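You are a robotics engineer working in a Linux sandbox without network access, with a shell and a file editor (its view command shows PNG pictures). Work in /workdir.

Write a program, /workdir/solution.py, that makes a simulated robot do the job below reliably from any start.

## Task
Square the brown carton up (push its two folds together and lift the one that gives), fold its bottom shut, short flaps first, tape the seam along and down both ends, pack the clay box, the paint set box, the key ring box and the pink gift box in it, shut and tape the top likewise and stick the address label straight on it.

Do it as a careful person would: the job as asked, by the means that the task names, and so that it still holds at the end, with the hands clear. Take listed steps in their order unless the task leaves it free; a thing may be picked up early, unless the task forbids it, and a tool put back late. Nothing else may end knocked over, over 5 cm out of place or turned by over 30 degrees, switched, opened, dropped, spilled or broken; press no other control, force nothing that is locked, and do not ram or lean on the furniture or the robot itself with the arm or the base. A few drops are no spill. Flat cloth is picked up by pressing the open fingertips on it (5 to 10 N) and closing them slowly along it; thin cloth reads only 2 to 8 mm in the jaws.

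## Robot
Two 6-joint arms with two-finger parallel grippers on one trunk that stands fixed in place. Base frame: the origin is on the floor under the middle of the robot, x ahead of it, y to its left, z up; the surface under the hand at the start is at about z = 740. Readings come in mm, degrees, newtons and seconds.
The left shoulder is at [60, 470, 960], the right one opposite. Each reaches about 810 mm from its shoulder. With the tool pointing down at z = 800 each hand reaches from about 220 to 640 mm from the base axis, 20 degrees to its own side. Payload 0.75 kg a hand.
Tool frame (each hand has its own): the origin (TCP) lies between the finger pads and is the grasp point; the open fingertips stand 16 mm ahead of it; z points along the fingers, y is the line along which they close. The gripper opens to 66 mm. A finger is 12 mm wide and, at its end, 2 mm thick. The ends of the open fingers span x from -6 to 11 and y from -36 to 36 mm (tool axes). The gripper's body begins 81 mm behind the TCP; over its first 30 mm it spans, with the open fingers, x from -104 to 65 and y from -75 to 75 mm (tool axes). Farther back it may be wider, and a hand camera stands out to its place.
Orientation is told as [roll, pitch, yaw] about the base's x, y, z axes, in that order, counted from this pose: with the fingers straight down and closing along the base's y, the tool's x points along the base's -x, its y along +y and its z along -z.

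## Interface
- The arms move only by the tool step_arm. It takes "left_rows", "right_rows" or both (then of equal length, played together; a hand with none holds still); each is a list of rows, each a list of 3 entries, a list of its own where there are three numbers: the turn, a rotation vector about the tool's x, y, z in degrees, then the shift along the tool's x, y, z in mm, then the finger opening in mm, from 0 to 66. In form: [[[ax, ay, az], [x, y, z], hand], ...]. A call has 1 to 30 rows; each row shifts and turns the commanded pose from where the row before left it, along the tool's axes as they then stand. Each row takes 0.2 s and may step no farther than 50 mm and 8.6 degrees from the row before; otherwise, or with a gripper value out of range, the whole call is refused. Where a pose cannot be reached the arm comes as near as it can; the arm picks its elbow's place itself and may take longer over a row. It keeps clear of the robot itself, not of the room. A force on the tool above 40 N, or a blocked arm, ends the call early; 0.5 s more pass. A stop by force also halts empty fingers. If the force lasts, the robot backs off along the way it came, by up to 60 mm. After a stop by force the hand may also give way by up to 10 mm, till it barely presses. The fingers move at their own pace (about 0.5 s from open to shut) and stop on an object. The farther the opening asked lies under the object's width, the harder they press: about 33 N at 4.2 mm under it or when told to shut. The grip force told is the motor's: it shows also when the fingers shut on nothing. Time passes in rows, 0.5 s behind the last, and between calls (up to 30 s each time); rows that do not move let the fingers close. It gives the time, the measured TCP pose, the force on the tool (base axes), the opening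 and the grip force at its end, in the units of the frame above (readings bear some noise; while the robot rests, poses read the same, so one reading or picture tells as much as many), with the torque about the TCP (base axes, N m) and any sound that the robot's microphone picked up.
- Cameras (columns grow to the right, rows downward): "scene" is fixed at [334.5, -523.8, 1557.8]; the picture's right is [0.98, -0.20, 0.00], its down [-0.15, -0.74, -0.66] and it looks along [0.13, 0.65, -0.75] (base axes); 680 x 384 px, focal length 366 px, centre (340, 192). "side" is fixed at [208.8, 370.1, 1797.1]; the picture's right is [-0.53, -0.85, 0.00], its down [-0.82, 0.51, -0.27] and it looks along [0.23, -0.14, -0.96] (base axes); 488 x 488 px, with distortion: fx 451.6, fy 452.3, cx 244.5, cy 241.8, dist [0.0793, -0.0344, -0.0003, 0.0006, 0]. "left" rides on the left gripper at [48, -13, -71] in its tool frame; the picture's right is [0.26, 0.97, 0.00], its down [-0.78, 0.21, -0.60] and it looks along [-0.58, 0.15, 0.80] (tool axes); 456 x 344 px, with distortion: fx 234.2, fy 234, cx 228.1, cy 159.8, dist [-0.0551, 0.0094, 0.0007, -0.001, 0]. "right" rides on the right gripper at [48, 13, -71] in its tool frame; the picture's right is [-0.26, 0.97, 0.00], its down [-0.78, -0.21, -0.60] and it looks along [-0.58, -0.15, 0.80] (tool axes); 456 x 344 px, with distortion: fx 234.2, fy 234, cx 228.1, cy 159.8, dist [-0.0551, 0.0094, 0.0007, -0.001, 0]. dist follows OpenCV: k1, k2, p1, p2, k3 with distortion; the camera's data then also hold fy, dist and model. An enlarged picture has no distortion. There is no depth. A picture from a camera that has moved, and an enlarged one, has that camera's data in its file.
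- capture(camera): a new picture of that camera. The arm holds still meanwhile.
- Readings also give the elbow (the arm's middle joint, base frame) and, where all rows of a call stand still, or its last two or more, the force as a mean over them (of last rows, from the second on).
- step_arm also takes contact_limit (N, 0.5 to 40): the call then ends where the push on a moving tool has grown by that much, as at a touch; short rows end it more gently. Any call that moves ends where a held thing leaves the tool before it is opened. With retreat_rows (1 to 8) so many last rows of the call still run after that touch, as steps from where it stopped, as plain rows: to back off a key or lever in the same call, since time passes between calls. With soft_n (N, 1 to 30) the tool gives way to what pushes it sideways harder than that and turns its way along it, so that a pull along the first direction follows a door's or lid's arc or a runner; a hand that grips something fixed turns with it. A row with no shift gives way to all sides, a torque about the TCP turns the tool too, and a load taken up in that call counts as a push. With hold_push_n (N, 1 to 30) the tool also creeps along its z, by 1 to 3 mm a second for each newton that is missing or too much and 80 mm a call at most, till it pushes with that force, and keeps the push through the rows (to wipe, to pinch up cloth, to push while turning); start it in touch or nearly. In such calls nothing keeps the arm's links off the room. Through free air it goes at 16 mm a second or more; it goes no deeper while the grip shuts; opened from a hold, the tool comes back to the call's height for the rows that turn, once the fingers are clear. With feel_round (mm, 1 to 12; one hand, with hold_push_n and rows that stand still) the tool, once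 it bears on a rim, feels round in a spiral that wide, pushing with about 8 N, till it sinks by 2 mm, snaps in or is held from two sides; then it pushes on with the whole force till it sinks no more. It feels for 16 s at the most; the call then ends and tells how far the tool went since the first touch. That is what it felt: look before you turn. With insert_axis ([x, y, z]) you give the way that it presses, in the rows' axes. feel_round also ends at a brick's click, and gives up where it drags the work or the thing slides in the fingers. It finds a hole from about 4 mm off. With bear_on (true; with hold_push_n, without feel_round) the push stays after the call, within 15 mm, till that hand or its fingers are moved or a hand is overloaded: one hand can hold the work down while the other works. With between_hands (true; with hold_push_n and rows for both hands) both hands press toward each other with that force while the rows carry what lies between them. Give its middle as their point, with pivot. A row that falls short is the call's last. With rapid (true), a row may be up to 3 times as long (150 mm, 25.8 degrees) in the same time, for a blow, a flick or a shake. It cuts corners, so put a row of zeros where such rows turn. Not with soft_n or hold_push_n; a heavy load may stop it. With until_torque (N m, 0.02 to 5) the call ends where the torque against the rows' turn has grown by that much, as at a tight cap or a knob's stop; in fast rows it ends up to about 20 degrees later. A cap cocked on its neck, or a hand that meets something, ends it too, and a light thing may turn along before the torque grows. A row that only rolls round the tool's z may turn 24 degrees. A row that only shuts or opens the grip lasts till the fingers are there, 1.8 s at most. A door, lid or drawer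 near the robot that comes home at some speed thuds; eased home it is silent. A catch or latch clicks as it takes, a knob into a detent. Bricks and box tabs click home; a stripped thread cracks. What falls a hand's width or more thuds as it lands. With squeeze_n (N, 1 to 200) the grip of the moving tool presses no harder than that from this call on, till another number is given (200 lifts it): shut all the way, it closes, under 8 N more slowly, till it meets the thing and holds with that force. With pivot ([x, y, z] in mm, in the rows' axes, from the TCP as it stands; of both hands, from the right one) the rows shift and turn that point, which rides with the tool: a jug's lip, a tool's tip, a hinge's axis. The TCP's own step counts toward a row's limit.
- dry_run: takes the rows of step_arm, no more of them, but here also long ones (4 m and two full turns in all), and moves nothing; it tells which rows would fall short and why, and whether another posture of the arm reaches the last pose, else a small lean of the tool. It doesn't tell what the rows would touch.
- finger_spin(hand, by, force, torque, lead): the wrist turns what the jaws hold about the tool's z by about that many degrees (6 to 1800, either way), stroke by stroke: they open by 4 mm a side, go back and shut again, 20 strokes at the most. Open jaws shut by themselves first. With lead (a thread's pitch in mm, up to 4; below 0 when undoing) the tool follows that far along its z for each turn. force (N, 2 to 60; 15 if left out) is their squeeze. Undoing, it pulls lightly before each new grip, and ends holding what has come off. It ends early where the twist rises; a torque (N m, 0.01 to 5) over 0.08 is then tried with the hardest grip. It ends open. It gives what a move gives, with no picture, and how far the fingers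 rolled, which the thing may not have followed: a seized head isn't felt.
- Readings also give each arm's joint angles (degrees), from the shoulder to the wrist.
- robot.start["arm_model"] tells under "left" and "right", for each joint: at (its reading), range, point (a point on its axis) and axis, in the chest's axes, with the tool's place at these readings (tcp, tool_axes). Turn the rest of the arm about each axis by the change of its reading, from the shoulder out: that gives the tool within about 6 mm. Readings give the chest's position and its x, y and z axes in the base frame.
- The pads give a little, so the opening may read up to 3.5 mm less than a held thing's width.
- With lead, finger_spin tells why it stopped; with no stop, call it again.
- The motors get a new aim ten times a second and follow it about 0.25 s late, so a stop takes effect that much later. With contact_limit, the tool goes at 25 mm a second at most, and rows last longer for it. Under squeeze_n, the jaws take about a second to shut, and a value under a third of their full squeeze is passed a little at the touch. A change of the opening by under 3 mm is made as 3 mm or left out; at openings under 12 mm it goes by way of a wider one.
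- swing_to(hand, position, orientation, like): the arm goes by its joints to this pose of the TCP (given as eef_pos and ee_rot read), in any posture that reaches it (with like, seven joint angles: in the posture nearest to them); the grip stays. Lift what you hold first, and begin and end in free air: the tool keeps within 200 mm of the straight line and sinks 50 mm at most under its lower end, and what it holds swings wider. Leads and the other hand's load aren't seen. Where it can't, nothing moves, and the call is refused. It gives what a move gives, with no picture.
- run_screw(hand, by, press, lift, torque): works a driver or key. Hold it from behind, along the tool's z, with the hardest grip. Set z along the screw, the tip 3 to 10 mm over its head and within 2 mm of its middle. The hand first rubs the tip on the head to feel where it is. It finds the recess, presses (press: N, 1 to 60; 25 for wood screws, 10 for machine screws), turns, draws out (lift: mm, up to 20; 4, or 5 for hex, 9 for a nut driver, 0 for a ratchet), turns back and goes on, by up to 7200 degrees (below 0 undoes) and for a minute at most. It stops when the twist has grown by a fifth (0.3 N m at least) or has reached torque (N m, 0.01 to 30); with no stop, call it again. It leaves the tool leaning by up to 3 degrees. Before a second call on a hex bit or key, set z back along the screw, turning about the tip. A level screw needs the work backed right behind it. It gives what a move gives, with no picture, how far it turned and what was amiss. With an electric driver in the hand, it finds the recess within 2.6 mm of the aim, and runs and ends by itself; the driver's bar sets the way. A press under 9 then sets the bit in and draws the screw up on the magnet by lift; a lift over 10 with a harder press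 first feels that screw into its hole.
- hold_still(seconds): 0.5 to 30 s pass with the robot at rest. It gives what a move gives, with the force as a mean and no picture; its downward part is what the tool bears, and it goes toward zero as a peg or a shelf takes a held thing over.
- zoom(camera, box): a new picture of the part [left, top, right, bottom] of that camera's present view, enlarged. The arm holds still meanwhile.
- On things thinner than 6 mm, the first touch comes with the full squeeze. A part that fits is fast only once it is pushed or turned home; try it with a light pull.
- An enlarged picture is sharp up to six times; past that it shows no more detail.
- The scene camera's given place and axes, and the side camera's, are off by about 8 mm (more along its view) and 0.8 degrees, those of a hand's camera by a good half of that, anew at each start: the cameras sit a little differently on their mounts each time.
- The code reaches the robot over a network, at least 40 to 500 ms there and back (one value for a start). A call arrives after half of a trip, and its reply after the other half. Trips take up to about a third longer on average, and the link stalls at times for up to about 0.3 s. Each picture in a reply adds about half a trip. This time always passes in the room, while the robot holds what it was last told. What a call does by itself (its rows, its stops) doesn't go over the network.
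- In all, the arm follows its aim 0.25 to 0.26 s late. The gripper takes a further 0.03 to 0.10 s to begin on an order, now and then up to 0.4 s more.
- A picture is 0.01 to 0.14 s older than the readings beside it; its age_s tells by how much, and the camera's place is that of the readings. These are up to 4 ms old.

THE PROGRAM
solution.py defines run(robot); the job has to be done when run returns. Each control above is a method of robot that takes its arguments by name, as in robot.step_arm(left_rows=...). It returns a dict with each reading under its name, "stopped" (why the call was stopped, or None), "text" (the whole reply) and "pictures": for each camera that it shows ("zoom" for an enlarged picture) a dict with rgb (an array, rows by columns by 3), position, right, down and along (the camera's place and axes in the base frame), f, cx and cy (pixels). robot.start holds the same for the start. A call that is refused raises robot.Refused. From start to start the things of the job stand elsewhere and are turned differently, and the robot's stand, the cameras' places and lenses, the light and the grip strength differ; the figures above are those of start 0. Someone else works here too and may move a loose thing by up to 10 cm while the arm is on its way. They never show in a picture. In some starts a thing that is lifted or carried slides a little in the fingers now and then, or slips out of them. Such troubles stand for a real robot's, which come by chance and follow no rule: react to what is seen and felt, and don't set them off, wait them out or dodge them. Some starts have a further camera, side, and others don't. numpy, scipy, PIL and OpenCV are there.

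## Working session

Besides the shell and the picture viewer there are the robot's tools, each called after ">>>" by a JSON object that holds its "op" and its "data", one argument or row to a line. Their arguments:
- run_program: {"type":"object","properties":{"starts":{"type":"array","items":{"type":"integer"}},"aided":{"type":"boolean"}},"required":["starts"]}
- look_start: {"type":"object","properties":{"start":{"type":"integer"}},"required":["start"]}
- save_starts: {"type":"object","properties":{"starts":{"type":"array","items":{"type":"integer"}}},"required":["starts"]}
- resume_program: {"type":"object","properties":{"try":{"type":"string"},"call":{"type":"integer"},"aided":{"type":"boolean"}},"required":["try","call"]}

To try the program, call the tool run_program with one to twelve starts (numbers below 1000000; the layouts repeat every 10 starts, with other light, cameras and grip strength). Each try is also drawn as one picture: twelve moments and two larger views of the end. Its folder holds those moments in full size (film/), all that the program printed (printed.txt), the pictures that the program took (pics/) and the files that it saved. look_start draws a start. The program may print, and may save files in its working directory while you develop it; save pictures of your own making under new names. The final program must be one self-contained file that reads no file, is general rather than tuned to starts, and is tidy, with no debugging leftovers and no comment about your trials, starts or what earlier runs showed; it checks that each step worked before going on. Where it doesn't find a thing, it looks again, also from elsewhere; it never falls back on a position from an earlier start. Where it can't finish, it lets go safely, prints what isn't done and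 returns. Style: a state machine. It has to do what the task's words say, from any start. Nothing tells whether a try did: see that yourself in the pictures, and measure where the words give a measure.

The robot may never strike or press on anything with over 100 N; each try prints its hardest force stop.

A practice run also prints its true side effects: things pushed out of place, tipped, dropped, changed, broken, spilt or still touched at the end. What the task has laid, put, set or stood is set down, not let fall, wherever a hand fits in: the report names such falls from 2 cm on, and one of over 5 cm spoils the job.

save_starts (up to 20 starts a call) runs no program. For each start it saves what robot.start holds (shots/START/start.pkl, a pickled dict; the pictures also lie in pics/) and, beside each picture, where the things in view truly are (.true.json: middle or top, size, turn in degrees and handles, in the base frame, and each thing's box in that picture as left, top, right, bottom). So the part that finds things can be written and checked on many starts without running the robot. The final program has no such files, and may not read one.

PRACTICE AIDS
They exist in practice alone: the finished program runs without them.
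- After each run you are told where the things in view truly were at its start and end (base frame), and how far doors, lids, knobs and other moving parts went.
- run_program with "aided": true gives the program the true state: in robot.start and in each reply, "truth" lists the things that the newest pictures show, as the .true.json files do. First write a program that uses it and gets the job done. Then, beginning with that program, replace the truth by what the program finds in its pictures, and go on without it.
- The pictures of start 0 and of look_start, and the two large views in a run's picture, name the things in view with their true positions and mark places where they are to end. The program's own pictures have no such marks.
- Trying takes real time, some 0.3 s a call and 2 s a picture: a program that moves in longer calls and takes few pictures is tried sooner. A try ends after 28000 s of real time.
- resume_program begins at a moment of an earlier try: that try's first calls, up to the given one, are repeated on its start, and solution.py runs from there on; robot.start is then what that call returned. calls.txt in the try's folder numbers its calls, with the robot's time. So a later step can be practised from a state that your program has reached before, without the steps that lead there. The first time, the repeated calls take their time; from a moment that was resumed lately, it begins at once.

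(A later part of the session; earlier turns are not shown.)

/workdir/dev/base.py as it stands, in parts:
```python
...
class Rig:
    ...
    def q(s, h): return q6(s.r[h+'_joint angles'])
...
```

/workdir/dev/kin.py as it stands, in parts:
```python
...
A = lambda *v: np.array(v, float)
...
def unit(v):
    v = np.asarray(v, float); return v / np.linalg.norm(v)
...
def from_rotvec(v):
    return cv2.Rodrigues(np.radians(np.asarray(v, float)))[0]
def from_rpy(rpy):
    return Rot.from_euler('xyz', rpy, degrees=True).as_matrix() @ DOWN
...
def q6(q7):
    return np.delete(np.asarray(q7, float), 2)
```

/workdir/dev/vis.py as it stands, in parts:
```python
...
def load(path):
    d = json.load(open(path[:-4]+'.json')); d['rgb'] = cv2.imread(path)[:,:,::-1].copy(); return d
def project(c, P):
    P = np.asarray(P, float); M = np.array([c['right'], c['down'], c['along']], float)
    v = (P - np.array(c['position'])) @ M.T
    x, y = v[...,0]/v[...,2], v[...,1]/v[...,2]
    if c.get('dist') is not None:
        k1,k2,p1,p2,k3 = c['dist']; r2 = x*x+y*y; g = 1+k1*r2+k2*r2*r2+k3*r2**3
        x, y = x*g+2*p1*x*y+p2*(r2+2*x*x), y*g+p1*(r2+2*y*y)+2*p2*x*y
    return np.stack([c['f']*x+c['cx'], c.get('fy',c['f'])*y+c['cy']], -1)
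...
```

View /workdir/pics/m.png

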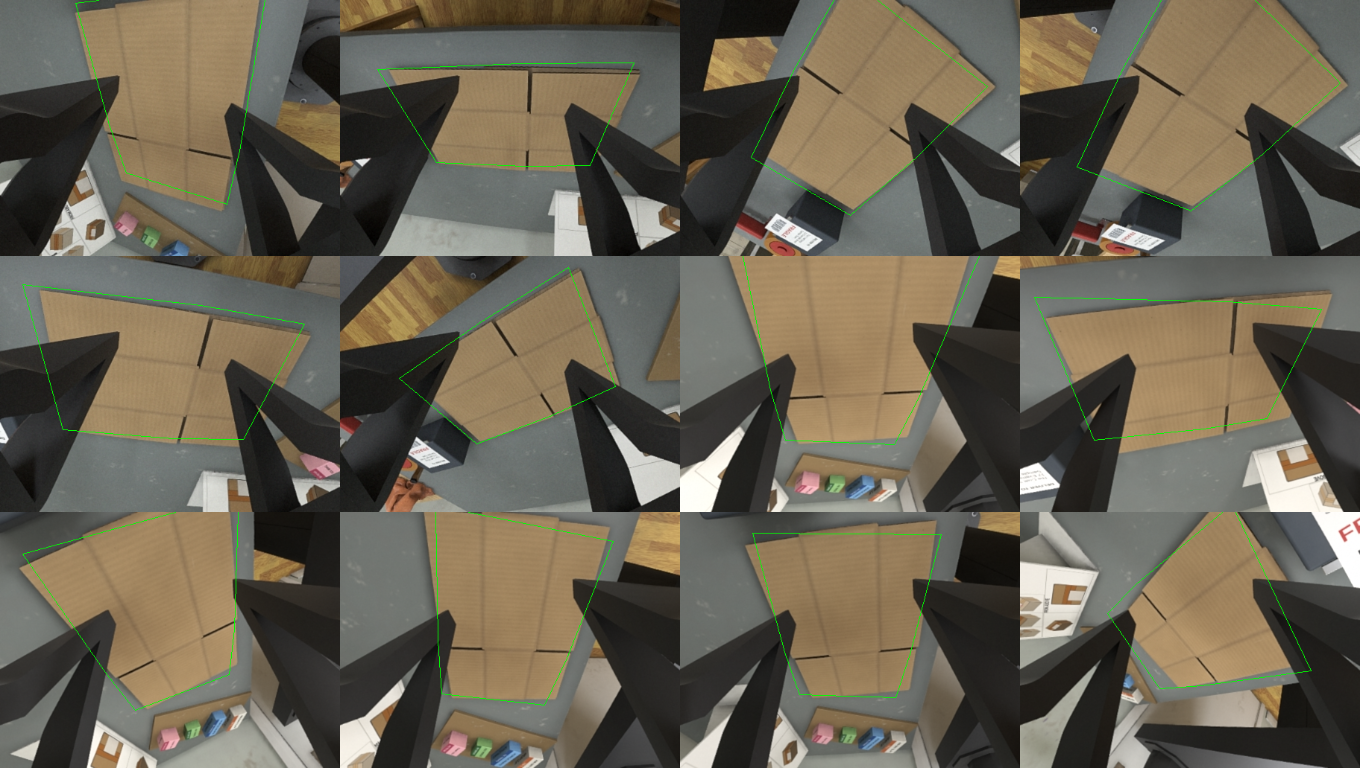

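```bash
cd /workdir/dev; cat > cal.py <<'EOF'
from kin import *
from vis import project
import pickle, glob, sys
from scipy.optimize import least_squares
T=3.5
def panels(skew, flaps=np.zeros((2,4))):
    s=math.radians(skew); d=150*A(math.cos(s),math.sin(s),0)
    P=[A(-110,-75,0),A(110,-75,0)]; P+=[P[1]+d,P[0]+d]
    out=[]
    for i in range(4):
        a,b=P[i],P[(i+1)%4]; u=unit(b-a); n=np.cross(u,Z); hh=50.5 if i%2==0 else 47
        out.append((a-Z*hh,b-a,Z*2*hh,n*T))
        for e,sg in enumerate((1,-1)):
            f=math.radians(flaps[e][i]); v=sg*Z*math.cos(f)-n*math.sin(f); m=n*math.cos(f)+sg*Z*math.sin(f)
            out.append((a+u*3+sg*Z*hh,b-a-6*u,v*75,m*T))
    return np.array(out)
CORN=np.array([[i,j,k] for i in (0,1) for j in (0,1) for k in (0,1)],float)
EDG=[(a,b) for a in range(8) for b in range(a+1,8) if np.abs(CORN[a]-CORN[b]).sum()==1]
def corners(B): return B[:,None,0]+np.einsum('ck,pkd->pcd',CORN,B[:,1:])
def hits(B,o,P):
    inv=np.linalg.inv(B[:,1:]); a=np.einsum('pd,pdk->pk',o-B[:,0],inv); d=np.einsum('nd,pdk->npk',P-o,inv)
    t0=(0-a)/d; t1=(1-a)/d
    lo=np.minimum(t0,t1).max(2); hi=np.maximum(t0,t1).min(2)
    return ((lo<hi)&(hi>0)).any(1)
def silhouette(B,o,step=8):
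    C=corners(B); pts=[];dirs=[]
    for c in C:
        for a,b in EDG:
            L=np.linalg.norm(c[b]-c[a])
            if L<10: continue
            n=int(L/step); t=(np.arange(n)+.5)/n
            pts.append(c[a]+t[:,None]*(c[b]-c[a])); dirs.append(np.tile((c[b]-c[a])/L,(n,1)))
    pts=np.vstack(pts); dirs=np.vstack(dirs)
    n=np.cross(dirs,pts-o); n/=np.linalg.norm(n,axis=1)[:,None]
    hp=hits(B,o,pts+n*.3)|hits(B,o,pts+n*5); hm=hits(B,o,pts-n*.3)|hits(B,o,pts-n*5)
    k=hp!=hm
    return pts[k], dirs[k], np.where(hp[k,None],-n[k],n[k])
def moved(c,x):
    R=from_rotvec(x[:3]); d=dict(c); d['position']=c['position']+x[3:6]
    for k in ('right','down','along'): d[k]=R@c[k]
    return d
def ortho(c):
    M=np.array([c['right'],c['down'],c['along']]); U,_,V=np.linalg.svd(M); M=U@V
    d=dict(c); d['right'],d['down'],d['along']=M; return d
def fitcam(c,B):
    im=cv2.GaussianBlur(c['rgb'].astype(np.float32),(0,0),0.7); S=im.sum(2)+1
    br=(im[...,0]-im[...,2])/S
    card=np.clip(br/0.14,0,1.1).astype(np.float32); lum=(S/3).astype(np.float32)
    x=np.zeros(6); H,W=card.shape
    for rng in (28,20,12,7,4,3):
        cc=moved(c,x); P,D,N=silhouette(B,cc['position'])
        uv=project(cc,P); t=project(cc,P+D)-uv; n=np.stack([t[:,1],-t[:,0]],1); n/=np.linalg.norm(n,axis=1)[:,None]
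        n*=np.sign(((project(cc,P+N)-uv)*n).sum(1))[:,None]
        s=np.arange(-rng-3,rng+3.01,.5); q=(uv[:,None]+s[None,:,None]*n[:,None]-.5).astype(np.float32)
        pr=cv2.remap(card,q[...,0],q[...,1],1,borderValue=np.nan); lu=cv2.remap(lum,q[...,0],q[...,1],1)
        g=np.nan_to_num(pr[:,4:-8]-pr[:,8:-4])*(lu[:,12:]>55)*(pr[:,12:]<.35)*np.exp(-.5*(s[6:-6]/rng)**2)
        k=g.argmax(1); ok=g.max(1)>.25
        w=np.maximum(g-.5*g.max(1,keepdims=True),0)*(np.abs(np.arange(g.shape[1])-k[:,None])<5)
        off=(w*s[6:-6]).sum(1)/(w.sum(1)+1e-9)
        tg=(uv+off[:,None]*n)[ok]; P=P[ok]; n=n[ok]
        f=lambda x: np.r_[((project(moved(c,x),P)-tg)*n).sum(1), x[:3]/20, x[3:]/(10 if rng>10 else 40)]
        r=least_squares(f,x,loss='cauchy',f_scale=max(.6,rng/6)); x=r.x
    cov=np.linalg.inv(r.jac.T@r.jac)
    return x,ok.sum(),np.median(np.abs(r.fun)),np.sqrt(np.diag(cov))
if __name__=='__main__':
    np.set_printoptions(precision=1,suppress=True,linewidth=200)
    B=panels(2); R=np.column_stack([-Y,Z,-X]); B=B@R.T; B[:,0]+=A(430,100,818.5)
    for run in sys.argv[1:]:
        D=pickle.load(open(run+'/calib.pkl','rb')); out=[]
        for h,cmd,rd,pic in D:
            pic=ortho(pic); x,n,res,sd=fitcam(pic,B)
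            out.append((h,cmd,rd,pic,x,n,res,sd))
        pickle.dump(out,open(run+'/fit.pkl','wb'))
        for h,cmd,rd,pic,x,n,res,sd in out[::3]:
            p=A(*rd[h+'_eef_pos']); Rt=from_rpy(rd[h+'_ee_rot'])
            dp=pic['position']+x[3:]+from_rotvec(x[:3])@(p-pic['position'])-p
            print(h[0],q6(rd[h+'_joint angles']).round(0),'rot',x[:3],'tool',Rt.T@x[:3],'tcp',dp,n,round(res,2),sd[3:].max().round(1))
EOF
time python3 cal.py ../runs/013_start1 ../runs/013_start9
```

```text
l [ 69.  52.  38. -19.  76. 142.] rot [ 1.  -0.7 -2.5] tool [ 0.4 -0.1  2.7] tcp [ 2.5 -6.8 -2.9] 113 0.11 1.2
l [  42.   34.   65.   -8.   72. -106.] rot [ 1.  -1.3 -3.1] tool [-0.3  1.3  3.2] tcp [ 1.8 -2.4 -5.2] 102 0.24 3.9
l [  81.   57.   46.  -56.   76. -164.] rot [ 1.8 -0.7 -2. ] tool [0.6 0.7 2.6] tcp [ 2.8 -8.1 -0.5] 190 0.22 1.5
l [ 70.  55.  38. -27.  74. 155.] rot [ 1.  -0.8 -2.6] tool [0.7 0.3 2.8] tcp [ 2.  -4.8 -2.6] 96 0.07 1.9
l [ 43.  28.  84.  -1.  68. -55.] rot [ 0.7 -0.8 -3.2] tool [-0.7  0.8  3.2] tcp [ 1.8 -3.1 -6. ] 86 0.09 2.2
l [ 49.  28.  82.  -1.  73. -21.] rot [ 0.5 -0.3 -3.1] tool [-0.7  0.4  3.1] tcp [ 1.9 -0.9 -4.4] 88 0.1 1.2
l [ 26.  60.  34.  38. 115. -15.] rot [-0.6 -1.  -2.1] tool [-0.9  0.6  2.1] tcp [-4.1 -2.4 -8.4] 140 0.23 2.7
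l [ 49.  20.  84.  -0.  81. -21.] rot [ 0.6 -0.2 -3. ] tool [-0.6  0.6  2.9] tcp [ 3.3 -1.3 -4.6] 169 0.12 1.4
l [ 74.  40.  63. -15.  72.  96.] rot [ 0.6 -0.4 -2.8] tool [ 0.3 -0.3  2.8] tcp [ 0.6 -5.2 -2.4] 116 0.07 1.9
l [ 48.  20.  90.   1.  72. -20.] rot [ 0.6 -0.4 -3.1] tool [-0.7  0.5  3.1] tcp [ 2.3 -1.4 -5. ] 109 0.1 1.2
r [ 44.  41.  57.  -0.  83. -66.] rot [ 2.1 -0.7  2. ] tool [ 1.4 -1.7 -2. ] tcp [ 2.  -6.6 -2.3] 98 0.09 1.8
r [ 47.  46.  36.   5. 112. -24.] rot [2.1 0.4 2.8] tool [-0.5 -1.3 -3.2] tcp [ 2.1 -6.4 -3.1] 137 0.17 2.2
r [59. 31. 79.  6. 63. 38.] rot [0.5 0.4 1.9] tool [-0.7  0.5 -1.8] tcp [-3.  -5.2 -0.4] 115 0.09 1.5
r [ 37.  47.  49.  12.  96. -55.] rot [ 2.5 -0.8  1.9] tool [ 0.8 -1.8 -2.6] tcp [ 2.  -5.  -2.7] 116 0.14 1.5
r [  34.   44.   51.   10.   73. -129.] rot [ 2.4 -1.4  1.5] tool [ 2.8  0.1 -1.6] tcp [ 3.6 -1.4  0.2] 194 0.17 1.7
r [ 46.  48.  36.  -7. 102. -69.] rot [ 2.  -0.   2.9] tool [ 1.2 -1.6 -2.9] tcp [ 3.3 -4.5 -3.6] 144 0.24 2.5
r [ 42.  44.  55.  -1.  78. -89.] rot [ 2.2 -0.7  2.6] tool [ 2.  -1.3 -2.5] tcp [ 4.  -2.9 -2.6] 135 0.28 2.5
r [59. 36. 65. 10. 64. 75.] rot [0.7 0.8 2.1] tool [-0.2  1.5 -1.8] tcp [-3.4 -1.4  0.8] 106 0.06 1.8
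r [ 28.  31.  79.  18.  69. -93.] rot [ 2.2 -2.   1.1] tool [ 2.3 -1.1 -1.8] tcp [ 3.3 -5.1 -1.9] 114 0.14 1.6
r [ 41.  42.  58.   4.  83. -68.] rot [ 2.2 -0.9  1.9] tool [ 1.4 -1.7 -2.1] tcp [ 2.  -6.  -2.5] 101 0.11 1.6
l [ 69.  53.  38. -19.  76. 142.] rot [-2.   1.8  0.4] tool [-1.1  2.2 -1.4] tcp [ 1.  -7.3  0.2] 139 0.11 1.1
l [  42.   34.   65.   -8.   72. -106.] rot [-2.9 -0.5  0.7] tool [-2.6 -1.  -1.2] tcp [-2.9  1.7 -1.1] 100 0.21 4.8
l [  81.   57.   45.  -56.   76. -164.] rot [-1.3  2.1  0.2] tool [-2.2  0.2 -1.2] tcp [ 0.9 -3.5 -3.3] 159 0.11 1.4
l [ 70.  54.  39. -26.  74. 155.] rot [-2.   1.9  0.3] tool [-1.6  1.8 -1.3] tcp [ 0.8 -6.8 -0.4] 98 0.1 1.1
l [ 43.  28.  84.  -1.  68. -55.] rot [-2.2  0.5  1.5] tool [ 0.2 -2.2 -1.5] tcp [-2.3 -1.3 -0.1] 91 0.09 1.8
l [ 49.  28.  82.  -0.  73. -21.] rot [-2.   0.9  1.5] tool [ 1.6 -1.6 -1.4] tcp [-4.3 -4.2  1.1] 82 0.11 1.4
l [ 26.  60.  34.  38. 116. -15.] rot [-2.2 -0.2  1.3] tool [ 1.4 -2.1  0.6] tcp [-3.4 -1.7  2.7] 153 0.3 2.9
l [ 49.  20.  84.  -0.  80. -21.] rot [-2.   1.   1.2] tool [ 1.7 -1.6 -1. ] tcp [-4.  -4.9  0.8] 118 0.09 1.7
l [ 74.  40.  62. -15.  73.  96.] rot [-1.8  2.   1. ] tool [ 0.8  2.4 -1.5] tcp [-4.4 -8.7  0.4] 111 0.1 1.8
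l [ 48.  20.  90.   2.  71. -20.] rot [-2.   0.8  1.4] tool [ 1.5 -1.5 -1.4] tcp [-3.9 -5.1  1.4] 108 0.1 1.6
r [ 44.  41.  58.  -0.  82. -66.] rot [ 1.3  2.6 -6.5] tool [-2.  -2.2  6.4] tcp [ 0.5  2.2 -6.6] 95 0.06 1.7
r [ 47.  46.  36.   5. 112. -24.] rot [ 0.4  2.7 -5. ] tool [-3.5 -0.4  4.4] tcp [ 4.5 -5.  -7.5] 140 0.18 2.1
r [59. 31. 79.  6. 63. 38.] rot [ 0.1  4.6 -6.8] tool [-1.2  3.1  7.5] tcp [ 8.1 -5.2 -4.1] 109 0.06 1.2
r [ 38.  47.  49.  12.  96. -55.] rot [ 0.6  2.8 -5.8] tool [-2.4 -2.3  5.5] tcp [ 0.7  0.  -4. ] 119 0.2 1.6
r [  34.   44.   51.   10.   72. -129.] rot [ 3.2  3.6 -6.4] tool [ 1.8 -2.5  7.4] tcp [-3.6 -1.3 -5.3] 181 0.21 2.3
r [ 46.  48.  36.  -6. 102. -69.] rot [ 1.8  1.9 -5.7] tool [-1.8 -2.8  5.4] tcp [-0.2 -3.8 -9.2] 142 0.24 2.0
r [ 42.  45.  54.  -1.  79. -89.] rot [ 2.1  2.5 -6.6] tool [-0.5 -3.   6.7] tcp [-1.7 -2.1 -6.3] 120 0.19 1.8
r [59. 36. 65. 10. 64. 76.] rot [ 0.4  6.  -5.9] tool [0.9 3.9 7.4] tcp [ 9.6 -7.6 -3.6] 131 0.12 2.0
r [ 28.  31.  78.  17.  69. -93.] rot [ 2.1  3.2 -6.6] tool [-0.1 -3.   7. ] tcp [ 0.2  2.9 -2.4] 118 0.16 1.6
r [ 41.  42.  58.   4.  83. -68.] rot [ 1.1  2.7 -6.4] tool [-1.9 -2.4  6.4] tcp [ 0.3  3.5 -5.2] 97 0.08 1.7
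real	0m11.613s
user	0m11.537s
sys	0m0.208s
```

```bash
cd /workdir; ls dev runs; cat dev/kin.py
```

```text
dev:
b.sh
base.py
cal.py
gun.py
kin.py
l.sh
mos.py
t1.py
t2.py
t3.py
t4.py
t5.py
t6.py
t7.py
vis.py

runs:
002_start4
003_start8
004_start1
005_start1
006_start1
007_start4
008_start1
009_start1
010_start1
011_start9
012_start9
013_start1
013_start9
import numpy as np, cv2, math, time
from scipy.spatial.transform import Rotation as Rot
A = lambda *v: np.array(v, float)
DOWN = np.diag([-1., 1., -1.])
def unit(v):
    v = np.asarray(v, float); return v / np.linalg.norm(v)
def rot(axis, deg):
    return cv2.Rodrigues(unit(axis) * math.radians(deg))[0]
def rotvec(R):
    return np.degrees(Rot.from_matrix(R).as_rotvec())
def from_rotvec(v):
    return cv2.Rodrigues(np.radians(np.asarray(v, float)))[0]
def from_rpy(rpy):
    return Rot.from_euler('xyz', rpy, degrees=True).as_matrix() @ DOWN
def to_rpy(R):
    return Rot.from_matrix(R @ DOWN).as_euler('xyz', degrees=True)
X, Y, Z = np.eye(3)
def aim(z, y):
    z = unit(z); y = unit(np.asarray(y, float) - z * np.dot(y, z))
    return np.column_stack([np.cross(y, z), y, z])
def aimx(z, x):
    z = unit(z); x = unit(np.asarray(x, float) - z * np.dot(x, z))
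    return np.column_stack([x, np.cross(z, x), z])
SH = {'left': A(60, 470, 960), 'right': A(60, -470, 960)}
SG = {'left': -1., 'right': 1.}
L1, L2, L3, BEND = 305.9, 300., 199.8, 11.31
LIM = np.array([[-175, 175], [-104, 70], [2, 178], [-175, 175], [-105, 126], [-175, 175]], float)
BASE = np.array([[0, 0, 1], [0, 1, 0], [-1, 0, 0]], float)
def fk(side, q, links=False):
    s = SG[side]
    R1 = rot(Z, s * q[0])
    elbow = SH[side] + R1 @ rot(Y, q[1] + BEND) @ Z * L1
    R3 = R1 @ rot(Y, q[1] + q[2] - 90)
    wrist = elbow + R3 @ X * L2
    R = R3 @ rot(X, s * q[3]) @ rot(Y, q[4]) @ rot(X, s * q[5]) @ BASE
    p = wrist + R[:, 2] * L3
    return (p, R, elbow, wrist) if links else (p, R)
def ik(side, p, R):
    """all elbow-up solutions (two wrist branches); none when out of reach"""
    s = SG[side]
    w = p - R[:, 2] * L3 - SH[side]
    r, d = math.hypot(w[0], w[1]), np.linalg.norm(w)
    if d > L1 + L2 - 0.5 or d < 60: return []
    az = math.degrees(math.atan2(w[1], w[0]))
    a = math.degrees(math.acos((L1 * L1 + d * d - L2 * L2) / (2 * L1 * d)))
    b = math.degrees(math.acos((L1 * L1 + L2 * L2 - d * d) / (2 * L1 * L2)))
    q2 = math.degrees(math.atan2(r, w[2])) - a - BEND
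    q3 = 180 - b + BEND
    M = (rot(Z, az) @ rot(Y, q2 + q3 - 90)).T @ R @ BASE.T
    out = []
    for g in (1, -1):
        q5 = g * math.degrees(math.acos(np.clip(M[0, 0], -1, 1)))
        q4 = math.degrees(math.atan2(g * M[1, 0], -g * M[2, 0]))
        q6 = math.degrees(math.atan2(g * M[0, 1], g * M[0, 2]))
        out.append(A(s * az, q2, q3, s * q4, q5, s * q6))
    return out
def margin(q):
    return float(np.min(np.minimum(q - LIM[:, 0], LIM[:, 1] - q)))
def q6(q7):
    return np.delete(np.asarray(q7, float), 2)
```

```bash
cd /workdir/dev; cat base.py gun.py cal.py vis.py; cat b.sh l.sh; cat t7.py
```

```text
import pickle, os, json, sys
SIDES = ('left', 'right')
np.set_printoptions(precision=1, suppress=True, linewidth=200)
class Rig:
    def __init__(s, robot):
        s.robot = robot; s.r = robot.start; s.n = 0
        s.cmd = {h: (A(*s.r[h+'_eef_pos']), from_rpy(s.r[h+'_ee_rot'])) for h in SIDES}
        s.jaw = {h: 66. for h in SIDES}
        s.truth = {t['name']: t for t in s.r.get('truth', [])}
        s.f = open('log.txt', 'a'); s.k = 0; s.data = []
    def save(s, name):
        d = {k: v for k, v in s.__dict__.items() if k not in ('robot', 'f', 'data')}
        pickle.dump(d, open(f'ck_{name}.pkl', 'wb')); s.log('CKPT', name, s.n); print('CKPT', name, s.n)
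    def load(s, run, name):
        import glob
        s.__dict__.update(pickle.load(open(glob.glob(f'/workdir/runs/{run}_*/ck_{name}.pkl')[0], 'rb'))); s.k = 0
    def log(s, *a):
        print(*a, file=s.f, flush=True)
    def call(s, name, **kw):
        s.n += 1
        r = getattr(s.robot, name)(**kw)
        if 'time_s' in r:
            s.r = r
            if r['stopped']: s.log('  STOPPED', s.n, r['stopped'])
            for ln in r['text'].split('\n'):
                if not ln.startswith(('left_', 'right_', 'time_s', 'chest', 'right joints', 'left joints')) and ln != r['stopped']: s.log('  NOTE', s.n, ln)
        if r.get('pictures'):
            for t in r.get('truth', []): s.truth[t['name']] = t
            s.seen = [t['name'] for t in r.get('truth', [])]
        return r
    def pose(s, h): return A(*s.r[h+'_eef_pos']), from_rpy(s.r[h+'_ee_rot'])
    def force(s, h): return A(*s.r[h+'_force'])
    def q(s, h): return q6(s.r[h+'_joint angles'])
    def rep(s, tag, *hs):
        for h in hs or SIDES:
            p, R = s.pose(h)
            s.log(f'{s.n} {tag} {h[0]} p', p, 'lag', s.cmd[h][0]-p, rotvec(s.cmd[h][1]@R.T), 'F', s.force(h), 'o', s.r[h+'_opening'])
    def play(s, paths, **kw):
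        """paths: hand -> list of (p, R, jaw), one a row"""
        n = max(len(v) for v in paths.values())
        for i in range(0, n, 30):
            rows = {}
            for h, path in paths.items():
                rows[h+'_rows'] = []
                for j in range(i, min(n, i+30)):
                    p, R, o = path[min(j, len(path)-1)]; p0, R0 = s.cmd[h]
                    rows[h+'_rows'].append([rotvec(R0.T@R).round(4).tolist(), (R0.T@(p-p0)).round(3).tolist(), float(o)])
                    s.cmd[h] = (p, R); s.jaw[h] = o
            r = s.call('step_arm', **rows, **kw)
            s.data.append((s.n, dict(s.cmd), {k: v for k, v in r.items() if k not in ('text', 'truth')}))
            if r['stopped']:
                for h in paths: s.cmd[h] = s.pose(h)
                return False
        return True
    def line(s, h, pts, step=20, turn=6, n=None):
        out = []; p0, R0 = s.cmd[h]; o = s.jaw[h]
        for w in pts:
            p = p0 if w[0] is None else np.asarray(w[0], float)
            R = R0 if len(w) < 2 or w[1] is None else w[1]
            o = o if len(w) < 3 else w[2]
            v = rotvec(R@R0.T)
            m = n or max(1, math.ceil(max(np.linalg.norm(p-p0)/step, np.linalg.norm(v)/turn)))
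            out += [(p0+(p-p0)*k/m, from_rotvec(v*k/m)@R0, o) for k in range(1, m+1)]
            p0, R0 = p, R
        return out
    def move(s, h, *pts, step=20, turn=6, **kw):
        return s.play({h: s.line(h, pts, step, turn)}, **kw)
    def move2(s, l, r, step=20, turn=6, **kw):
        return s.play({'left': s.line('left', l, step, turn), 'right': s.line('right', r, step, turn)}, **kw)
    def grip(s, h, o, **kw):
        return s.play({h: [s.cmd[h]+(o,)]*2}, **kw)
    def swing(s, h, p, R, like=None):
        kw = {} if like is None else {'like': np.insert(like, 2, 0).round(1).tolist()}
        s.call('swing_to', hand=h, position=np.round(p, 2).tolist(), orientation=to_rpy(R).round(3).tolist(), **kw)
        s.cmd[h] = (np.asarray(p, float), R)
    def settle(s, goals, tol=1.5, n=4):
        for _ in range(n):
            paths = {}
            for h, (p, R) in goals.items():
                pm, Rm = s.pose(h); e = p-pm; v = rotvec(R@Rm.T)
                if np.linalg.norm(e) > tol or np.linalg.norm(v) > 1.2:
                    paths[h] = s.line(h, [(s.cmd[h][0]+e, from_rotvec(v)@s.cmd[h][1])])
            if not paths: return
            s.play(paths)
    def goto(s, h, p, R, **kw):
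        s.move(h, (p, R), **kw); s.settle({h: (p, R)})
    def snap(s, name, at=None, size=400, cam='scene'):
        if at is None:
            r = s.call('capture', camera=cam); im = r['pictures'][cam]['rgb']
        else:
            c = s.cams[cam]; v = np.array([c['right'], c['down'], c['along']]) @ (np.asarray(at)-c['position'])
            u = A(c['cx'], c['cy'])+c['f']*v[:2]/v[2]; d = c['f']*size/2/v[2]
            H, W = c['rgb'].shape[:2]
            r = s.call('zoom', camera=cam, box=[int(max(0, u[0]-d)), int(max(0, u[1]-d)), int(min(W, u[0]+d)), int(min(H, u[1]+d))])
            im = r['pictures']['zoom']['rgb']
            if cam == 'scene': im = im[:, 84:596]
        s.k += 1
        cv2.imwrite(f's{s.k:03d}_{name}.jpg', im[:, :, ::-1])
        return r
    def tr(s, *keys):
        for nm in s.seen:
            if any(k in nm for k in keys):
                t = s.truth[nm]
                s.log('    T', nm.replace('brown ', ''), {k: v for k, v in t.items() if k not in ('name', 'box', 'moves', 'shut_open', 'size')})
    def ang(s):
        c = s.truth['brown carton']
        s.log('    T', c['centre'], 'yaw', c['yaw'], 'tilt', c['tilt'], ' '.join(''.join(w[0] for w in n.split()[2:]).replace('b', 'B', 1 if 'back' in n else 0)+'=%d' % s.truth[n]['now'] for n in sorted(s.seen) if 'now' in s.truth[n] and 'carton' in n))
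def begin(robot, run=None, name=None):
    g = Rig(robot)
    if run: g.load(run, name)
    else: g.cams = {k: v for k, v in robot.start['pictures'].items()}
    return g
def gun_state(g, h='right'):
    """gun pose in the tool frame from truth, taking gy = tool y"""
    t = g.truth['red tape gun']; p, R = g.pose(h)
    v = R.T@(A(*t['centre'])-A(*t['handles'][0]))
    beta = 90-math.degrees(math.atan2(-v[0], v[2]))
    inpl = math.degrees(math.atan2(v[1], math.hypot(v[0], v[2])))-10.25
    Gt = rot(Y, -(90-beta))@aimx(-X, Z)
    Ot = R.T@(A(*t['centre'])-p) - Gt@A(-141.5, 50.5, 0)
    g.log('    gun beta %.1f inplane %.1f' % (beta, inpl), 'tcp in gun', -Gt.T@Ot, 'open', g.r[h+'_opening'], 'torque', g.r[h+'_wrist_torque'], 'truth', t['centre'], t['handles'][0], t['tilt'])
    return Ot, Gt
def pick_gun(g, gx=-255, gz=-5, h='right'):
    t = g.truth['red tape gun']; G = rot(Z, t['yaw']); O = A(*t['centre']) - G@A(-141.5, 50.5, 0)
    R = G@DOWN; p = O+G@A(gx, 33.5, gz)
    g.swing(h, p+Z*90, R)
    g.move(h, (p, R), step=10); g.settle({h: (p, R)}, n=2); g.rep('at', h)
    g.grip(h, 0); g.log(g.r['right_grip_force'], g.r['right_opening'])
    g.snap('grip', cam='right'); gun_state(g)
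    c = O+G@A(12, 33.5, -29); p0 = g.cmd[h][0]
    g.move(h, *[(c+rot(G[:,1], a)@(p0-c),) for a in range(5, 51, 5)], step=12)
    g.snap('arc', cam='right'); gun_state(g)
    g.move(h, (g.cmd[h][0]+Z*130,), step=10)
    g.snap('up', cam='right'); return gun_state(g)
from kin import *
from vis import project
import pickle, glob, sys
from scipy.optimize import least_squares
T=3.5
def panels(skew, flaps=np.zeros((2,4))):
    s=math.radians(skew); d=150*A(math.cos(s),math.sin(s),0)
    P=[A(-110,-75,0),A(110,-75,0)]; P+=[P[1]+d,P[0]+d]
    out=[]
    for i in range(4):
        a,b=P[i],P[(i+1)%4]; u=unit(b-a); n=np.cross(u,Z); hh=50.5 if i%2==0 else 47
        out.append((a-Z*hh,b-a,Z*2*hh,n*T))
        for e,sg in enumerate((1,-1)):
            f=math.radians(flaps[e][i]); v=sg*Z*math.cos(f)-n*math.sin(f); m=n*math.cos(f)+sg*Z*math.sin(f)
            out.append((a+u*3+sg*Z*hh,b-a-6*u,v*75,m*T))
    return np.array(out)
CORN=np.array([[i,j,k] for i in (0,1) for j in (0,1) for k in (0,1)],float)
EDG=[(a,b) for a in range(8) for b in range(a+1,8) if np.abs(CORN[a]-CORN[b]).sum()==1]
def corners(B): return B[:,None,0]+np.einsum('ck,pkd->pcd',CORN,B[:,1:])
def hits(B,o,P):
    inv=np.linalg.inv(B[:,1:]); a=np.einsum('pd,pdk->pk',o-B[:,0],inv); d=np.einsum('nd,pdk->npk',P-o,inv)
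    t0=(0-a)/d; t1=(1-a)/d
    lo=np.minimum(t0,t1).max(2); hi=np.maximum(t0,t1).min(2)
    return ((lo<hi)&(hi>0)).any(1)
def silhouette(B,o,step=8):
    C=corners(B); pts=[];dirs=[]
    for c in C:
        for a,b in EDG:
            L=np.linalg.norm(c[b]-c[a])
            if L<10: continue
            n=int(L/step); t=(np.arange(n)+.5)/n
            pts.append(c[a]+t[:,None]*(c[b]-c[a])); dirs.append(np.tile((c[b]-c[a])/L,(n,1)))
    pts=np.vstack(pts); dirs=np.vstack(dirs)
    n=np.cross(dirs,pts-o); n/=np.linalg.norm(n,axis=1)[:,None]
    hp=hits(B,o,pts+n*.3)|hits(B,o,pts+n*5); hm=hits(B,o,pts-n*.3)|hits(B,o,pts-n*5)
    k=hp!=hm
    return pts[k], dirs[k], np.where(hp[k,None],-n[k],n[k])
def moved(c,x):
    R=from_rotvec(x[:3]); d=dict(c); d['position']=c['position']+x[3:6]
    for k in ('right','down','along'): d[k]=R@c[k]
    return d
def ortho(c):
    M=np.array([c['right'],c['down'],c['along']]); U,_,V=np.linalg.svd(M); M=U@V
    d=dict(c); d['right'],d['down'],d['along']=M; return d
def fitcam(c,B):
    im=cv2.GaussianBlur(c['rgb'].astype(np.float32),(0,0),0.7); S=im.sum(2)+1
    br=(im[...,0]-im[...,2])/S
    card=np.clip(br/0.14,0,1.1).astype(np.float32); lum=(S/3).astype(np.float32)
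    x=np.zeros(6); H,W=card.shape
    for rng in (28,20,12,7,4,3):
        cc=moved(c,x); P,D,N=silhouette(B,cc['position'])
        uv=project(cc,P); t=project(cc,P+D)-uv; n=np.stack([t[:,1],-t[:,0]],1); n/=np.linalg.norm(n,axis=1)[:,None]
        n*=np.sign(((project(cc,P+N)-uv)*n).sum(1))[:,None]
        s=np.arange(-rng-3,rng+3.01,.5); q=(uv[:,None]+s[None,:,None]*n[:,None]-.5).astype(np.float32)
        pr=cv2.remap(card,q[...,0],q[...,1],1,borderValue=np.nan); lu=cv2.remap(lum,q[...,0],q[...,1],1)
        g=np.nan_to_num(pr[:,4:-8]-pr[:,8:-4])*(lu[:,12:]>55)*(pr[:,12:]<.35)*np.exp(-.5*(s[6:-6]/rng)**2)
        k=g.argmax(1); ok=g.max(1)>.25
        w=np.maximum(g-.5*g.max(1,keepdims=True),0)*(np.abs(np.arange(g.shape[1])-k[:,None])<5)
        off=(w*s[6:-6]).sum(1)/(w.sum(1)+1e-9)
        tg=(uv+off[:,None]*n)[ok]; P=P[ok]; n=n[ok]
        f=lambda x: np.r_[((project(moved(c,x),P)-tg)*n).sum(1), x[:3]/20, x[3:]/(10 if rng>10 else 40)]
        r=least_squares(f,x,loss='cauchy',f_scale=max(.6,rng/6)); x=r.x
    cov=np.linalg.inv(r.jac.T@r.jac)
    return x,ok.sum(),np.median(np.abs(r.fun)),np.sqrt(np.diag(cov))
if __name__=='__main__':
    np.set_printoptions(precision=1,suppress=True,linewidth=200)
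    B=panels(2); R=np.column_stack([-Y,Z,-X]); B=B@R.T; B[:,0]+=A(430,100,818.5)
    for run in sys.argv[1:]:
        D=pickle.load(open(run+'/calib.pkl','rb')); out=[]
        for h,cmd,rd,pic in D:
            pic=ortho(pic); x,n,res,sd=fitcam(pic,B)
            out.append((h,cmd,rd,pic,x,n,res,sd))
        pickle.dump(out,open(run+'/fit.pkl','wb'))
        for h,cmd,rd,pic,x,n,res,sd in out[::3]:
            p=A(*rd[h+'_eef_pos']); Rt=from_rpy(rd[h+'_ee_rot'])
            dp=pic['position']+x[3:]+from_rotvec(x[:3])@(p-pic['position'])-p
            print(h[0],q6(rd[h+'_joint angles']).round(0),'rot',x[:3],'tool',Rt.T@x[:3],'tcp',dp,n,round(res,2),sd[3:].max().round(1))
import json, numpy as np, cv2
def load(path):
    d = json.load(open(path[:-4]+'.json')); d['rgb'] = cv2.imread(path)[:,:,::-1].copy(); return d
def project(c, P):
    P = np.asarray(P, float); M = np.array([c['right'], c['down'], c['along']], float)
    v = (P - np.array(c['position'])) @ M.T
    x, y = v[...,0]/v[...,2], v[...,1]/v[...,2]
    if c.get('dist') is not None:
        k1,k2,p1,p2,k3 = c['dist']; r2 = x*x+y*y; g = 1+k1*r2+k2*r2*r2+k3*r2**3
        x, y = x*g+2*p1*x*y+p2*(r2+2*x*x), y*g+p1*(r2+2*y*y)+2*p2*x*y
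    return np.stack([c['f']*x+c['cx'], c.get('fy',c['f'])*y+c['cy']], -1)
def ortho(c, x0,x1,y0,y1,z,s,grid=20):
    xs = np.arange(x0,x1,1/s); ys = np.arange(y1,y0,-1/s)
    P = np.stack(list(np.meshgrid(xs,ys))+[np.full((len(ys),len(xs)),float(z))],-1)
    uv = (project(c,P)-0.5).astype(np.float32)
    im = cv2.remap(c['rgb'],uv[...,0],uv[...,1],cv2.INTER_CUBIC)[:,:,::-1].copy()
    ov = im.copy()
    for x in range(int(np.ceil(x0/grid)*grid),x1,grid):
        u=int((x-x0)*s); cv2.line(ov,(u,0),(u,im.shape[0]),(0,255,0),1); cv2.putText(im,str(x),(u+1,10),0,0.35,(0,255,255),1)
    for y in range(int(np.ceil(y0/grid)*grid),y1,grid):
        v=int((y1-y)*s); cv2.line(ov,(0,v),(im.shape[1],v),(0,255,0),1); cv2.putText(im,str(y),(0,v-1),0,0.35,(0,255,255),1)
    return cv2.addWeighted(im,0.8,ov,0.2,0)
#!/bin/bash
cd /workdir/dev; cat kin.py base.py "$@" > ../solution.py
#!/bin/bash
d=$(ls -d /workdir/runs/* | sort -V | tail -1); [ -n "$RUN" ] && d=$(ls -d /workdir/runs/${RUN}_*); cat $d/log.txt | cut -c1-${W:-260}
CAMT = {'left': (A(48,-13,-71), A(-0.58,0.15,0.80)), 'right': (A(48,13,-71), A(-0.58,-0.15,0.80))}
def run(robot):
    g = begin(robot); rng = np.random.default_rng(1); out = []
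    park = {'left': A(330,480,1080), 'right': A(330,-480,1080)}
    for h in SIDES: g.swing(h, park[h], DOWN)
    for h in SIDES:
        k = 0
        while k < 22:
            th = rng.uniform(0, 80); az = rng.uniform(-180, 180)
            z = rot(Z, az)@rot(Y, -th)@-Z
            R = aimx(z, -Z+0.01*X)@rot(Z, rng.uniform(-120, 120) if th > 15 else rng.uniform(-180,180))
            al = R@CAMT[h][1]
            if al[2] > -0.55: continue
            cam = A(430, 25, 750)-al*rng.uniform(270, 360); p = cam-R@CAMT[h][0]
            qs = [q for q in ik(h, p, R) if margin(q) > 8 and abs(q[3]) < 110 and q[2] > 25]
            if not qs or p[2] < 900 or (p-R[:,2]*200)[2] < 960 or p[0] > 560 or p[0] < 230 or (p-R[:,2]*200)[0] < 150: continue
            try: g.swing(h, p, R, like=qs[0])
            except robot.Refused as e:
                g.log('refused', e); continue
            k += 1
            for j in range(2 if k % 3 == 0 else 1):
                if j:
                    d = rng.normal(size=3)*12; v = rng.normal(size=3)*3
                    g.move(h, (p+d, from_rotvec(v)@R), (p, R), step=5, turn=2)
                g.call('hold_still', seconds=0.5)
                rd = {a: b for a, b in g.r.items() if a not in ('text', 'truth')}
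                r = g.call('capture', camera=h)
                out.append((h, g.cmd[h], rd, r['pictures'][h]))
        g.swing(h, park[h], DOWN)
    pickle.dump(out, open('calib.pkl', 'wb'))
```

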